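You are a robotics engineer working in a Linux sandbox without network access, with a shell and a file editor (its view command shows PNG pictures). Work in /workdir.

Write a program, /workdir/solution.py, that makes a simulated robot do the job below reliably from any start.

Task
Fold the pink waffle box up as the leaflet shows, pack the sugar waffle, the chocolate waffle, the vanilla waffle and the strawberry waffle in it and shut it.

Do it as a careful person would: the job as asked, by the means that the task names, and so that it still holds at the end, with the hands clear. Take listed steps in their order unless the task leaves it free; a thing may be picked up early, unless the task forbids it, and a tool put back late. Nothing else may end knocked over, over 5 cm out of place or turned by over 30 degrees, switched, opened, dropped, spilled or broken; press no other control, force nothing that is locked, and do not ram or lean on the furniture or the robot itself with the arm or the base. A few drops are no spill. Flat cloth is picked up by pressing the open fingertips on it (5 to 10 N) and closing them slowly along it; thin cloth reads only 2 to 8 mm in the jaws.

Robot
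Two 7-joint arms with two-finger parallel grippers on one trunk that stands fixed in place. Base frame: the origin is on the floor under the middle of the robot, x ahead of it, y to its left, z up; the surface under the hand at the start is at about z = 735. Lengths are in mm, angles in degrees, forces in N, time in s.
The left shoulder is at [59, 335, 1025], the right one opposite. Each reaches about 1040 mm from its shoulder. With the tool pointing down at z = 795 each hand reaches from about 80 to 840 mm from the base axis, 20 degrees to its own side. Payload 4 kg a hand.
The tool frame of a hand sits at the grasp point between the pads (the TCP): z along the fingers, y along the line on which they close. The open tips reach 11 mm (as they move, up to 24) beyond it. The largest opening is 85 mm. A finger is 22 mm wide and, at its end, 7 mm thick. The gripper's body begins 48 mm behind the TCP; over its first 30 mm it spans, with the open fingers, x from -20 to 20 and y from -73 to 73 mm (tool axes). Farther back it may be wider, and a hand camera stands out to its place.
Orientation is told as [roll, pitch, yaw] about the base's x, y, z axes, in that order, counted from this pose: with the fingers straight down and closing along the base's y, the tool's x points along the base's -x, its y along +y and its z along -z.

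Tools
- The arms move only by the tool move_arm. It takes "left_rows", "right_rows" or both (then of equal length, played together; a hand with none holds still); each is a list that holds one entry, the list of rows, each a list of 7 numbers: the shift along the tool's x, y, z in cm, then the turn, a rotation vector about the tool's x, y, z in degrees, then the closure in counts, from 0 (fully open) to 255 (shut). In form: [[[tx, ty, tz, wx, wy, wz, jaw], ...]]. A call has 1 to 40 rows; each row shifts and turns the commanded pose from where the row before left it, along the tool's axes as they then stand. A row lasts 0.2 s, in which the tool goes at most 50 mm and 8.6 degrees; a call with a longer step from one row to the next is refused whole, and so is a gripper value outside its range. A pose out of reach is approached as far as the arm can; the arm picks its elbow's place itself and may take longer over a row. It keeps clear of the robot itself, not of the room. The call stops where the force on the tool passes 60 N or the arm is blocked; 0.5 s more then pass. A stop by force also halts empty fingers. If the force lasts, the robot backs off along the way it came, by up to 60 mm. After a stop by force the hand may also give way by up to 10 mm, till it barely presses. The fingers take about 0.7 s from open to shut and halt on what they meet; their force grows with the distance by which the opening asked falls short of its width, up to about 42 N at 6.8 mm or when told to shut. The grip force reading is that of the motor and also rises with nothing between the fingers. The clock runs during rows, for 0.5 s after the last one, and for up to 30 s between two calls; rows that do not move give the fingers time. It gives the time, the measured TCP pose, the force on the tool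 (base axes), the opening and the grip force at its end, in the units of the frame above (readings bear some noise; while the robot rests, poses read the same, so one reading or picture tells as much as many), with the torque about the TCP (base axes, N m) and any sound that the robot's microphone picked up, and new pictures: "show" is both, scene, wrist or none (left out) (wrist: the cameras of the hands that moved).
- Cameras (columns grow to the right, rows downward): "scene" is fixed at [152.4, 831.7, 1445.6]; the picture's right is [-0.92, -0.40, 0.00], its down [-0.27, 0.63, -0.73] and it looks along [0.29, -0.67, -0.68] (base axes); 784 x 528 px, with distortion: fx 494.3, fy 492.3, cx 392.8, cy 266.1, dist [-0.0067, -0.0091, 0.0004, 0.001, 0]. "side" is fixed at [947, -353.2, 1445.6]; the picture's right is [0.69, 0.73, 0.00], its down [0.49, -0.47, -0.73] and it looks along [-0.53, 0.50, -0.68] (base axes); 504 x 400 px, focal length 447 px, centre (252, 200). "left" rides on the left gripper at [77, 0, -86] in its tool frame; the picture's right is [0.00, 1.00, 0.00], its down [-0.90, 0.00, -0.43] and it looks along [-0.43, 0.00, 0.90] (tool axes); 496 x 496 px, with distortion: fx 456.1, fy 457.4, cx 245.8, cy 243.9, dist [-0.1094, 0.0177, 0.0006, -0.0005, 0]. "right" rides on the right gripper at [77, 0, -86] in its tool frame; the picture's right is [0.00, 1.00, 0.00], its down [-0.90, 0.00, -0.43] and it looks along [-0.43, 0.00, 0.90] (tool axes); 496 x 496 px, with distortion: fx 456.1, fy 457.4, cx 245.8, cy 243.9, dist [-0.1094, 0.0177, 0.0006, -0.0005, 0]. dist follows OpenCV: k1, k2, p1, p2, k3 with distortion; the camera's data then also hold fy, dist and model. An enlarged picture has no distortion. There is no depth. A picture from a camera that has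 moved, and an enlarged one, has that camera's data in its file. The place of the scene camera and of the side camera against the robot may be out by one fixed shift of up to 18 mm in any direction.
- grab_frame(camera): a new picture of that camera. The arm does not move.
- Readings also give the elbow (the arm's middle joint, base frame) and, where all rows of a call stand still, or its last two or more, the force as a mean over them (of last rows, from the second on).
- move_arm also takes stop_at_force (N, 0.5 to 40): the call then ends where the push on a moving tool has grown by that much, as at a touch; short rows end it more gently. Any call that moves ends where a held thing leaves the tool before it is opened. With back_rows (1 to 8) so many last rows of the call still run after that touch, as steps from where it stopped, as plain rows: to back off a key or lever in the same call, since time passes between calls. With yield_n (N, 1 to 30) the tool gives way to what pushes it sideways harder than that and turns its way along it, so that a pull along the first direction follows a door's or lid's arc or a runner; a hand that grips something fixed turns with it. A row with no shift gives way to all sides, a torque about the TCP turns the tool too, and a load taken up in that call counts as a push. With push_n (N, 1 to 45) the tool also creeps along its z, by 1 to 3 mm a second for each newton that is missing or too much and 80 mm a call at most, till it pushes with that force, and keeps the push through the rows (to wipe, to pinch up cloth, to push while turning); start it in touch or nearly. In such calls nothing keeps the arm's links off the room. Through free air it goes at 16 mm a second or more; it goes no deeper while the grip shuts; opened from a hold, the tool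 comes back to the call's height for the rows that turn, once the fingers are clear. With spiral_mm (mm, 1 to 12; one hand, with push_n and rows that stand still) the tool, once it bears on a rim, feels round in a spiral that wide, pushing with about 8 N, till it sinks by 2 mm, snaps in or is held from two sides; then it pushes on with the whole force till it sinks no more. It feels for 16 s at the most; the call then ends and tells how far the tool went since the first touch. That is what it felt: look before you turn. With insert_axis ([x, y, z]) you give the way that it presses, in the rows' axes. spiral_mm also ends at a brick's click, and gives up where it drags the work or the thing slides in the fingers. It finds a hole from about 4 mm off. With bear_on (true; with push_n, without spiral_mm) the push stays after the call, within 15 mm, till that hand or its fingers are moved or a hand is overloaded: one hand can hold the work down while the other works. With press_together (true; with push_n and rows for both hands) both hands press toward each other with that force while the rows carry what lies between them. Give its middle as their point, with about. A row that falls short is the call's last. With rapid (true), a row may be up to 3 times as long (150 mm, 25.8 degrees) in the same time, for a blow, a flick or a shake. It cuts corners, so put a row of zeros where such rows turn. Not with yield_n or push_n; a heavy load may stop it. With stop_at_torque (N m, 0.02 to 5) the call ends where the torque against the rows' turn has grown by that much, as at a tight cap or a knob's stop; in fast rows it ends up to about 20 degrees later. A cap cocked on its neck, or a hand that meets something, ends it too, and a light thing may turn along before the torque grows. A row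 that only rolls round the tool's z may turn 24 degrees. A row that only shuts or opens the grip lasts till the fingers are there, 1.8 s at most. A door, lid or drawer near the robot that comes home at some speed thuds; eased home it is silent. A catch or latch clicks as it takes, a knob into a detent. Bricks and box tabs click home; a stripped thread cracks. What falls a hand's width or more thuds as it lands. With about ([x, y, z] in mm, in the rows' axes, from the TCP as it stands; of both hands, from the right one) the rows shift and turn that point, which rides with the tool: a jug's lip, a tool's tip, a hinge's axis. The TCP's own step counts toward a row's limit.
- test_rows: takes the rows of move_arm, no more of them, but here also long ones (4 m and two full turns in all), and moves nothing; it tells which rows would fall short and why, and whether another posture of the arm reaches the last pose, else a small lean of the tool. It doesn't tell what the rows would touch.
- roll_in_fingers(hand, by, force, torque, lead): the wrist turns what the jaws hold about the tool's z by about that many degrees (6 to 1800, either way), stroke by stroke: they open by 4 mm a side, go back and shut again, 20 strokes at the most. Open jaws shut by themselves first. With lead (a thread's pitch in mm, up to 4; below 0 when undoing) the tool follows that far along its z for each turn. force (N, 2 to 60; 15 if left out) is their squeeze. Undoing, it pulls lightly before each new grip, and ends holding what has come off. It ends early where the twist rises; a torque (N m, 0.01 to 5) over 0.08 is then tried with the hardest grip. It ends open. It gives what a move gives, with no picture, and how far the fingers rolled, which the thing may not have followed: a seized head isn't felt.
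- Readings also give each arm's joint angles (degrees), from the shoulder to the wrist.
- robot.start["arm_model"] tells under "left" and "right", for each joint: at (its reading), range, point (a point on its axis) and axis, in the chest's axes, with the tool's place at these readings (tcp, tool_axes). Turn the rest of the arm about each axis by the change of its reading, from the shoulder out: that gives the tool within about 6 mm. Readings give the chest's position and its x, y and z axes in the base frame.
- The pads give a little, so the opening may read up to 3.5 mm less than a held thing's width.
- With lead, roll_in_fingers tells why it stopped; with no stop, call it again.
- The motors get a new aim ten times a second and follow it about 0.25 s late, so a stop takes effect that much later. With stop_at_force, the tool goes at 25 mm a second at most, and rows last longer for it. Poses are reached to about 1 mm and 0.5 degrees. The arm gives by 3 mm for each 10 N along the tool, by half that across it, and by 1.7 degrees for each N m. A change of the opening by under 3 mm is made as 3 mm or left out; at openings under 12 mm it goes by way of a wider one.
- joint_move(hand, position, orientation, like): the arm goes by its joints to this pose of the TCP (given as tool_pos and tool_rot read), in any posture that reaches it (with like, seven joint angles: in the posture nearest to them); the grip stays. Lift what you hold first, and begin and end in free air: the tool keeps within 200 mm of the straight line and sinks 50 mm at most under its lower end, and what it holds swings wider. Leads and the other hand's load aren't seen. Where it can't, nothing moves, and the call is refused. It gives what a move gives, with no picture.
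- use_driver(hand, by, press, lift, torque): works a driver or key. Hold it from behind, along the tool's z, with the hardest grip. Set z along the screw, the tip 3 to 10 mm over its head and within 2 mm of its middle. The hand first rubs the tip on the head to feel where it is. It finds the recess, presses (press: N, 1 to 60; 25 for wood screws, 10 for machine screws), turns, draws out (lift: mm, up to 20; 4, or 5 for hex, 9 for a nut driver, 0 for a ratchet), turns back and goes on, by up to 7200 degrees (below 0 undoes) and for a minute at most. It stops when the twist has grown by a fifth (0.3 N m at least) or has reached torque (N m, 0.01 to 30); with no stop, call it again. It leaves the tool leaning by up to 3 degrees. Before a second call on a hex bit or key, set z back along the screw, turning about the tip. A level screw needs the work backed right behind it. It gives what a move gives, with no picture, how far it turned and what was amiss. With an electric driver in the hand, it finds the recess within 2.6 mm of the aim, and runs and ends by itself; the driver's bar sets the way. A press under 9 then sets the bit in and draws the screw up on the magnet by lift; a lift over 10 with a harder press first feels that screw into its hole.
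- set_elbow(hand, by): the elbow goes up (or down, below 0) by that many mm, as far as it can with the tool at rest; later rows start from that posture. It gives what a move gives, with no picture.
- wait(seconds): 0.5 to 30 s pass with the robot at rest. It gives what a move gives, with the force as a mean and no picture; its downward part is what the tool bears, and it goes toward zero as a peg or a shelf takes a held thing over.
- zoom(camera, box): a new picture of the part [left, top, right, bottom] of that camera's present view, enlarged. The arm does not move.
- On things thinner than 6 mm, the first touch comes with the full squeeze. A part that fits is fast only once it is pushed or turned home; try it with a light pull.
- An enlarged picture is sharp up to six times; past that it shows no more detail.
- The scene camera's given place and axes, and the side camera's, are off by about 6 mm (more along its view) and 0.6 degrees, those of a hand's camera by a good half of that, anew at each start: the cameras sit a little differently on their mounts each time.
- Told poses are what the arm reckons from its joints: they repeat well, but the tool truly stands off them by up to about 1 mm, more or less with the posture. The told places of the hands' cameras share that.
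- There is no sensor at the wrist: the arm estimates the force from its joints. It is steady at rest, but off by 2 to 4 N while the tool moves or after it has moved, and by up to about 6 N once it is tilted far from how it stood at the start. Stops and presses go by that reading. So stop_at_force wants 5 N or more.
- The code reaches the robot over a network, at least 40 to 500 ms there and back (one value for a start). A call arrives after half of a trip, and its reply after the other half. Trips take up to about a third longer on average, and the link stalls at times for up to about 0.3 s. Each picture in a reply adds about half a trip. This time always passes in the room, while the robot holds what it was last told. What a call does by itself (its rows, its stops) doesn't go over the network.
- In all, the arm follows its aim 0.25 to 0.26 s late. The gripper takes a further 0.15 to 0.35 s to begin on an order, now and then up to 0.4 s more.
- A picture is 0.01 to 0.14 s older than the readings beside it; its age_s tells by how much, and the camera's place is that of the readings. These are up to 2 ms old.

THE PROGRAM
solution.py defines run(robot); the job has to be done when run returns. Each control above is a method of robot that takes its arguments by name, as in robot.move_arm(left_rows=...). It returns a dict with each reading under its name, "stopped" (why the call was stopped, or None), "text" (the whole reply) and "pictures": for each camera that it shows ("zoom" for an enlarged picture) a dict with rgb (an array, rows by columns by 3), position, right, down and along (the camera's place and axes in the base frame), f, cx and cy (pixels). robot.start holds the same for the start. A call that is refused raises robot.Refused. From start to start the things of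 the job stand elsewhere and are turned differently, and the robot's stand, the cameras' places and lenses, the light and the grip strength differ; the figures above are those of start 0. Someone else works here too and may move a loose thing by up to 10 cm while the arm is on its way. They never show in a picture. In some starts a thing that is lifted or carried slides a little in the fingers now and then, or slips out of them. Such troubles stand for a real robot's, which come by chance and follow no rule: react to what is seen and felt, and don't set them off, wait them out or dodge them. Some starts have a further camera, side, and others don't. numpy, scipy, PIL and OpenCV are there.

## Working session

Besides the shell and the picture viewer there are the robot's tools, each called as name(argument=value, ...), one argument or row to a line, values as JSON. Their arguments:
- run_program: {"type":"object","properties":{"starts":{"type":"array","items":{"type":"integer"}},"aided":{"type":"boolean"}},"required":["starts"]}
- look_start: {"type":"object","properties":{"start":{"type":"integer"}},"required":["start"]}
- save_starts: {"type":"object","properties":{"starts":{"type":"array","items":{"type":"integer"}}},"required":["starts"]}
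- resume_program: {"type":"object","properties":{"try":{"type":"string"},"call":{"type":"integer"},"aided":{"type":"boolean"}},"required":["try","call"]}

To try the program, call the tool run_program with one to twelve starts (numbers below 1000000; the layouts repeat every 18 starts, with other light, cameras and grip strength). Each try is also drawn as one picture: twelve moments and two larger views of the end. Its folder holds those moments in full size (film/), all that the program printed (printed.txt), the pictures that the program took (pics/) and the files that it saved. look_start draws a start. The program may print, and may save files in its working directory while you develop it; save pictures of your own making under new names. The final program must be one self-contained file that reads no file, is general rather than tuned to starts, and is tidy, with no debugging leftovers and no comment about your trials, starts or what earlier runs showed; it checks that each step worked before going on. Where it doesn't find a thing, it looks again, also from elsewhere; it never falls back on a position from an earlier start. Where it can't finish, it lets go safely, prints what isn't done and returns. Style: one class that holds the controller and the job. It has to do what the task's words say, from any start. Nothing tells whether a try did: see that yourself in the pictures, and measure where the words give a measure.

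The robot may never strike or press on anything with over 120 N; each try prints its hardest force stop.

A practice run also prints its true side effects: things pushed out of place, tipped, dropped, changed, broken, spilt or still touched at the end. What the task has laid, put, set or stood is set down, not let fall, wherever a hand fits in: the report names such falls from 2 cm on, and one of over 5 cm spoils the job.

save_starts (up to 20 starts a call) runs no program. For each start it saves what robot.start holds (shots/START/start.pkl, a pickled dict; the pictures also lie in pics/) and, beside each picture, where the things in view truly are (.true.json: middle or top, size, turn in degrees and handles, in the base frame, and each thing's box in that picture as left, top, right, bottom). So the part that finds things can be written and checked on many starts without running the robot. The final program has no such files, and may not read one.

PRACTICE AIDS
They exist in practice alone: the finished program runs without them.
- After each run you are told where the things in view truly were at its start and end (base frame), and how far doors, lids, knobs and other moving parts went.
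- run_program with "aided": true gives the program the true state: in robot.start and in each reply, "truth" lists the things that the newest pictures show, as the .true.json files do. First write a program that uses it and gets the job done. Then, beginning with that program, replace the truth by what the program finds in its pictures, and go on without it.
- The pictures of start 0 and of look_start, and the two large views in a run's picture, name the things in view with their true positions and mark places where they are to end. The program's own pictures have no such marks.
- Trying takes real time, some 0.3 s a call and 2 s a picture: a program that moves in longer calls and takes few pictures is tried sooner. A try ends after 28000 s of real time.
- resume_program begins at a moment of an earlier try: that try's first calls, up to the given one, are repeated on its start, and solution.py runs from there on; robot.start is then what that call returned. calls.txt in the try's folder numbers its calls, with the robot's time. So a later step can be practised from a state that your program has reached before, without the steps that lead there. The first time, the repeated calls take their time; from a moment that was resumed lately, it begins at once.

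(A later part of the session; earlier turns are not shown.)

View /tmp/packed_131.png

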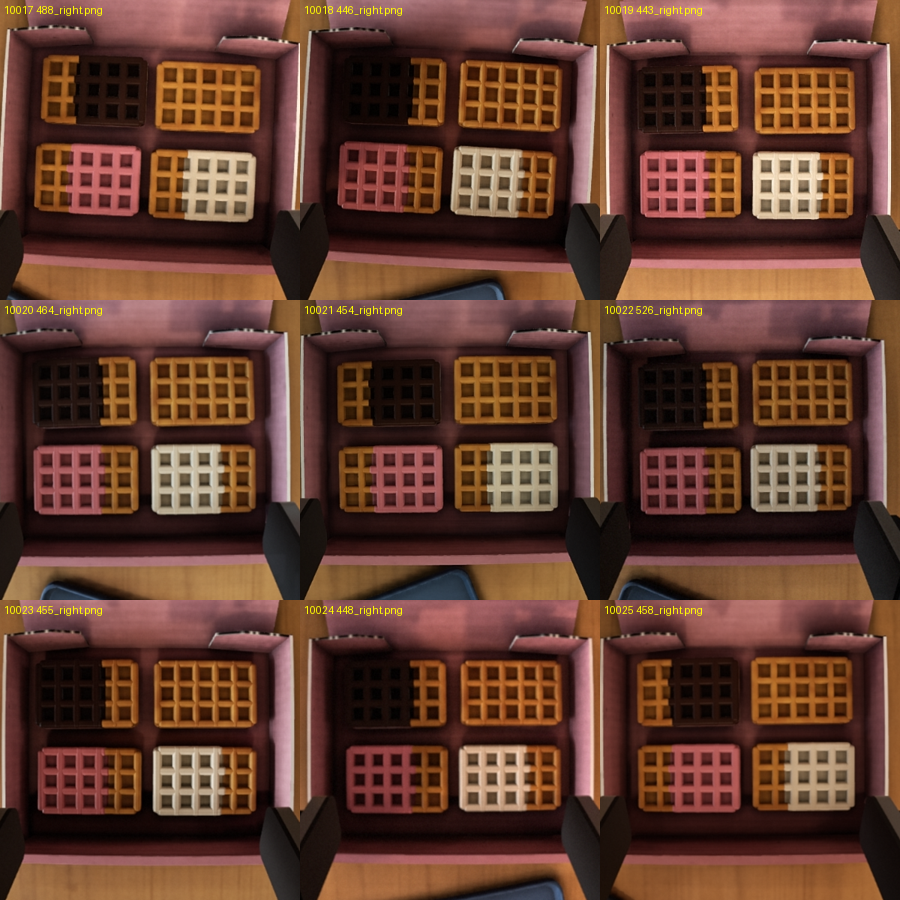

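View /workdir/runs/131_start10022/film.png

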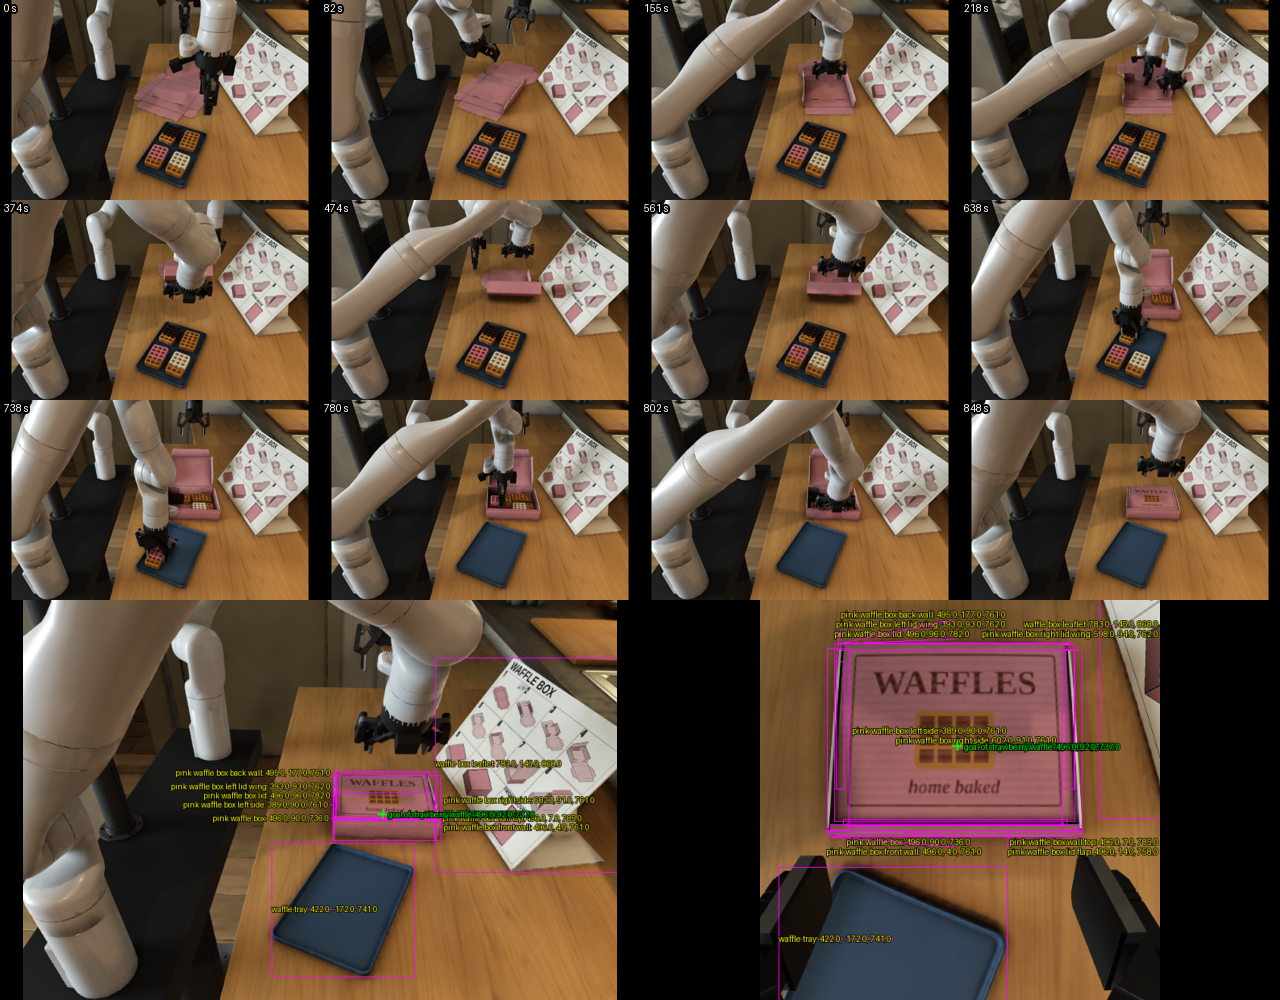

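```bash
cd /workdir; cat src/e_lid.py src/f_pack.py; grep -n "open(\|truth\|pickle\|imwrite\|import " solution.py; python3 -m pyflakes solution.py 2>&1 | head; awk 'length>140' solution.py | wc -l
```

```text
    def take_body(self, lean):
        """Takes the box by its far wall, with this lean, to rock its body about the back crease.

        Gives a function for the left hand's pose, of the floor's angle and of how far the hand is raised.
        """
        axes, hinge = self.axes(270, 0, lean), self.at(0, HALF_Y, CARD / 2)
        place = self.at(HALF_X, 60, 20) - tip_reach(0.0) * axes[:, 2]

        def pose(angle, raised=0.0):
            swing = turn(axes[:, 1], -angle)
            return hinge + swing @ (place - hinge) + raised * UP, swing @ axes

        first = pose(self.angles["floor"])
        self.travel(RIGHT, self.at(-20, -350, 235), self.axes(-90, 0, -35), FULL_OPENING)
        self.approach(LEFT, *first, 30.0)
        self.move(LEFT, [(*first, 0.0)] * 5)
        return pose

    def make_back(self):
        """Folds the back wall against the ears, with the table behind it; the box is left resting on its flat lid.

        The left hand rocks the body up and keeps the crease down, and the right one pushes the floor fully upright.
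        """
        pose = self.take_body(-43.0)
        clear, home = (self.tip_at(self.at(0, y, 115), self.axes(-90, 0, -35), FULL_OPENING) for y in (-110.0, HALF_Y - 4.0))
        self.move(LEFT, [pose(*stop) for stop in np.linspace((self.angles["floor"], 0.0), (90.0, -9.0), 24)])
        self.move(RIGHT, [clear])
        self.move(RIGHT, [home], step=10.0)
        self.rest(8.0)
        self.move(RIGHT, [clear], step=20.0)
        self.move(LEFT, [pose(*stop) for stop in np.linspace((90.0, -9.0), (44.0, 0.0), 12)])
        self.move(LEFT, [(*pose(44.0), 30.0)] * 4 + [pose(44.0, 75.0)])

    def set_upright(self):
        if self.angles["floor"] > 20.0:
            pose = self.take_body(-10.0)
            self.move(LEFT, [pose(angle) for angle in np.linspace(self.angles["floor"], 0.0, 12)])
            self.move(LEFT, [(*pose(0.0), 30.0)] * 4 + [pose(0.0, 75.0)])

    def hold_lid(self, x, y, against, aside):
        """Holds the lid down with the right hand, once the left one has gone aside to this place and yaw."""
        if self.angles["back wall"] > 20.0:
            self.make_back()
            self.check(ON_LID)
        self.travel(LEFT, self.at(*aside[:2], 95), self.axes(aside[2]), 55.0, height=70.0)
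        self.hold(RIGHT, x, y, self.axes(-90, 0, -36), against=against)

    def make_wing(self, side):
        middle = LID_Y + 95.0
        self.hold_lid(-62 if side > 0 else 25, middle - 10, (0 if side > 0 else 3, 0), (side * 175, middle, 0))
        self.fold_flap(LEFT, (side * LID_HALF_X, middle), (side, 0), WING, 155.0, 0.0, opening=55.0)

    def make_flap(self):
        """Creases the lid's flap only so far that it still springs against the front wall, which keeps the lid shut."""
        self.hold_lid(0, 195, (0, 3), (0, 370, 270))
        self.fold_flap(LEFT, (0, LID_Y + LID), (0, 1), FLAP, 103.0, 270.0)

    def lid_pusher(self, angle, gap=0.0):
        """The pose in which the left hand's front finger holds the lid at this angle to the table.

        Up to 90 degrees the back wall swings with the lid. Toward the end the finger comes straight down,
        and the hand's other finger passes behind the back wall, with this gap.
        """
        lean, opening = 33.0, 76.0
        axes = self.axes(180, 0, lean)
        wall, reach = min(angle, 90.0), opening * cos(lean) - 1.0 - gap
        radius = min(140.0, reach / max(-cos(angle), 1e-6))
        contact = np.array([HALF_Y + WALL * cos(wall) + radius * cos(angle) + sin(angle),
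                            CARD / 2 + WALL * sin(wall) + radius * sin(angle) - cos(angle)])
        corner = opening / 2 + PAD_THICKNESS * (angle < 180.0 - lean)
        middle = contact + corner * np.array([cos(lean), -sin(lean)])
        return self.at(0, *middle) - tip_reach(opening) * axes[:, 2], axes, opening

    def flap_pusher(self, lid, slope, radius=28.0):
        """The pose in which the right hand's fingertips hold the flap at this slope, with the lid this far open."""
        lean = 28.0
        axes = self.axes(-90, 0, -lean)
        root = np.array([HALF_Y - LID * cos(lid), CARD / 2 + WALL + LID * sin(lid)])
        contact = root - radius * np.array([cos(slope), sin(slope)]) - [1.0, 0.0]
        middle = contact - PAD_HALF_WIDTH * np.array([cos(lean), sin(lean)])
        return self.at(0, *middle) - tip_reach(FULL_OPENING) * axes[:, 2], axes

    def shut_lid(self):
        """Brings the lid over, tucks its flap in behind the front wall and presses it home."""
        self.hold(RIGHT, 0, -HALF_Y + 1.0, self.axes(-90, 0, -28), push=12.0, level=WALL - 1, height=90.0)
        place, axes, opening = self.lid_pusher(22.0)
        self.travel(LEFT, place + self.along(0, 50, 0), axes, opening, height=190.0)
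        self.move(LEFT, [self.lid_pusher(a, 4.0) for a in np.arange(22.0, 123.0, 4.0)])
        self.lift_off(RIGHT)
        self.move(RIGHT, [self.flap_pusher(24.0, 10.0, 75.0)])
        self.move(LEFT, [self.lid_pusher(a, 4.0) for a in np.arange(126.0, 157.0, 3.0)] + [self.lid_pusher(156.0)])
        self.move(RIGHT, [self.flap_pusher(24.0, slope) for slope in np.arange(10.0, 91.0, 5.0)] + [self.flap_pusher(22.0, 88.0, 27.0)])
        for lid, radius in ((20.0, 30.0), (16.0, 30.0), (13.0, 24.0), (10.0, 16.0)):
            self.move(LEFT, [self.lid_pusher(180.0 - lid)])
            self.move(RIGHT, [self.flap_pusher(lid, 88.0, radius)])
        self.angles["flap"] = 85.0
        self.shift(RIGHT, self.along(0, -70, 30))
        self.move(LEFT, [self.lid_pusher(a) for a in np.arange(172.0, 186.0, 2.0)], stop_at_force=12.0)
        self.rest(6.0)
        self.shift(LEFT, self.along(0, 10, 20), step=5.0)

    # ---------------------------------------------------------------- packing

    def look_down(self, point, height=190.0):
        """A view from the right hand's camera, straight down on a point, or as near to that as the left hand allows."""
        y = min(point[1] - 30.0, self.aim[LEFT][0][1] - 215.0)
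        self.travel(RIGHT, np.array([point[0], y, TABLE + height]), attitude(-90, 0, -25), FULL_OPENING)
        return self.take(RIGHT)[0]

    def seek_waffle(self, flavour, places):
        """Looks at these places, then all round the tray, till it finds a waffle; gives its pose and its top's height."""
        around = [self.tray[:2] + offset for offset in ((0, 0), (0, 180), (0, -150), (120, 0), (-80, 0))]
        for place in list(places) + around + [self.box[:2]]:
            view = self.look_down(place, 230.0)
            for pose, top, kind in self.find_waffles(view, place):
                if kind == flavour:
                    self.locate_tray([view])
                    flat = WAFFLE[2] + (4.0 if on_tray(self.tray, pose) else CARD if self.in_box(pose, 0.0) else 0.0)
                    return pose, top if top > flat + 8.0 else flat
        raise RuntimeError(f"the {flavour} waffle is not to be found")

    def in_box(self, pose, size=WAFFLE):
        """Whether a rectangle of this half size around a pose lies within the walls."""
        corners = within(self.box, placed(pose, grid([-1, 1], [-1, 1], [0]) * size))
        return bool(np.all(np.abs(corners[:, :2]) < (HALF_X, HALF_Y)))

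    def waffle_near(self, place, top, leeway):
        """The pose, the top and the flavour of the waffle that the right hand's camera shows this near to a place."""
        for waffle in self.find_waffles(self.take(RIGHT)[0], place, top, reach=90.0):
            if np.linalg.norm(waffle[0][:2] - place[:2]) < leeway:
                return waffle
        raise RuntimeError("the waffle is not where it should be")

    def grip(self):
        """Closes the right hand on a waffle, so that it is held lightly and steadily."""
        place, axes = self.aim[RIGHT]
        opening = GRIP_OPENING
        for _ in range(6):
            self.move(RIGHT, [(place, axes, 56.0)])
            self.move(RIGHT, [(place, axes, opening)])
            width = self.reading["right_width"]
            self.rest(0.5)
            steady, squeeze = abs(self.reading["right_width"] - width) < 1.0, self.reading["right_gripper_force"]
            if steady and LIGHT_GRIP[0] < squeeze < LIGHT_GRIP[1]:
                self.carrying = True
                return
            opening += -0.8 if steady and squeeze <= LIGHT_GRIP[0] else 0.5
        raise RuntimeError("the fingers get no hold of the waffle")

    def draw_off_wall(self, pose, top):
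        """Slides a waffle toward the middle of the box, with the fingertips resting on it."""
        place = np.array([*pose[:2], TABLE + top])
        inward = self.at(0, 0, top) - place
        self.travel(RIGHT, *self.tip_at(place + 35.0 * UP, attitude(-45 + wrap(pose[2] - 45, 180)), 30.0), 30.0, height=70.0)
        self.shift(RIGHT, -37.0 * UP, step=3.0, stop_at_force=6.0)
        self.shift(RIGHT, 25.0 * inward / np.linalg.norm(inward), step=5.0, stop_at_force=8.0)
        self.shift(RIGHT, 50.0 * UP)

    def free_from_wall(self, pose, top):
        """Makes room for the fingers between a waffle and the box's wall; tells whether that was needed."""
        x, y, _ = within(self.box, np.array([*pose[:2], TABLE]))
        if self.in_box(pose, 0.0) and not self.in_box(pose, FINGER_ROOM):
            self.draw_off_wall(pose, top)
        elif abs(x) < HALF_X + WAFFLE[0] and -52.0 < y + HALF_Y < 0.0:
            self.drag(HANDLES["back wall"][1:], self.box + self.along(0, y + HALF_Y + 75.0, 0))
        else:
            return False
        return True

    def pick(self, flavour, pose, top):
        """Takes a waffle by its long sides, as far down as the fingers get; gives how far their tips are below its top."""
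        def grasp(tips):
            return self.tip_at(np.array([*pose[:2], TABLE + tips]), attitude(-45 + wrap(pose[2] + 45, 180)), 50.0)

        opening, bite = (61.0, 6.0) if self.in_box(pose, 0.0) else (64.0, 15.0)
        self.travel(RIGHT, *grasp(top + 45.0), opening, height=70.0)
        pose, top, kind = self.waffle_near(pose, top, 25.0)
        if kind != flavour:
            raise RuntimeError(f"the {flavour} waffle is not where it should be")
        if not self.move(RIGHT, [grasp(top + 20.0), grasp(top + 8.0)], stop_at_force=10.0):
            raise RuntimeError(f"the fingers met something over the {flavour} waffle")
        pose, *_ = self.waffle_near(pose, top, 8.0)
        if not self.move(RIGHT, [grasp(top + 6.0), grasp(top - bite)], step=4.0, stop_at_force=7.0):
            self.shift(RIGHT, 2.0 * UP)
            bite = grasp(top)[0][2] - self.aim[RIGHT][0][2]
            if bite < 4.0:
                raise RuntimeError(f"the fingers met something at the {flavour} waffle")
        self.grip()
        return bite

    def carry(self, x, y, bite):
        """Takes the waffle to just over a place in the box; it is kept low, and rises only to get over a wall."""
        low, high = CARRYING_HEIGHT, CROSSING_TOP - bite
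        self.locate_box(self.take())
        for attempt in range(3):
            before, place = self.box, self.aim[RIGHT][0]
            if attempt == 0 and within(self.box, place)[1] < -HALF_Y - WAFFLE[1]:
                stops = [(-150.0, low), (-129.0, high), (-40.0, high), (-27.0, low), (y, low)]
            elif attempt == 0 and self.in_box((*place[:2], 0.0), 0.0):
                stops = [(y, low)]
            else:
                stops = [(y, high), (y, low)]
            way = [self.tip_at(self.at(x, *stop), self.axes(0), 50.0) for stop in stops]
            self.shift(RIGHT, (way[0][0][2] - place[2]) * UP, step=20.0)
            free = self.move(RIGHT, way)
            self.locate_box(self.take())
            if free and np.linalg.norm(self.box - before) < 6.0:
                return
        raise RuntimeError("the way into the box is not free")

    def lay(self, flavour, bite):
        """Carries the waffle over its bed, sees how it sits in the fingers by now, and sets it down."""
        x, y, lean = BEDS[flavour]
        self.carry(x, y, bite)
        pose, top, _ = self.waffle_near(self.aim[RIGHT][0], CARRYING_HEIGHT + bite, 25.0)
        x -= (pose[:2] - self.aim[RIGHT][0][:2]) @ self.along(1, 0, 0)[:2]
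        down = max(LOWEST_HEIGHT, CARD + WAFFLE[2] - (top - CARRYING_HEIGHT))
        way = [self.tip_at(self.at(x, y, tips), self.axes(0, 0, lean), 50.0) for tips in (CARRYING_HEIGHT, down + 20.0, down)]
        self.move(RIGHT, way[:2], step=20.0)
        self.move(RIGHT, way[2:], step=4.0, stop_at_force=7.0)
        self.carrying = False
        self.move(RIGHT, [(*self.aim[RIGHT], 58.0)])
        self.shift(RIGHT, -70.0 * self.aim[RIGHT][1][:, 2])

    def packed(self):
        """The flavours of the waffles that lie flat in their beds."""
        view, flat = self.look_down(self.at(0, 0, 0)), CARD + WAFFLE[2]
        return {flavour for pose, top, flavour in self.find_waffles(view, self.box, flat, reach=130.0)
                if self.in_box(pose) and top < flat + 8.0 and np.linalg.norm(pose[:2] - self.at(*BEDS[flavour])[:2]) < 15.0}

    def pack(self):
        """Packs the waffles one by one. One that is moved or slips, even into the box, is looked for and taken again."""
        tries, places = dict.fromkeys(BEDS, 0), []
        while True:
            packed = self.packed()
            left = [flavour for flavour in BEDS if flavour not in packed]
            if not left:
                return
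            flavour = min(left, key=lambda flavour: tries[flavour] // 3)
            tries[flavour] += 1
            if tries[flavour] > 3:
                raise RuntimeError(f"the {flavour} waffle did not get into the box")
            try:
                pose, top = self.seek_waffle(flavour, places)
                if self.free_from_wall(pose, top):
                    self.check()
                else:
                    self.lay(flavour, self.pick(flavour, pose, top))
                    places = []
            except RuntimeError as trouble:
                places = [self.aim[RIGHT][0][:2]]
                self.recover(trouble)
                self.check()
7:import re
9:import cv2
10:import numpy as np
11:from scipy.optimize import least_squares
12:from scipy.spatial.transform import Rotation
python3.13: No module named pyflakes
0
```

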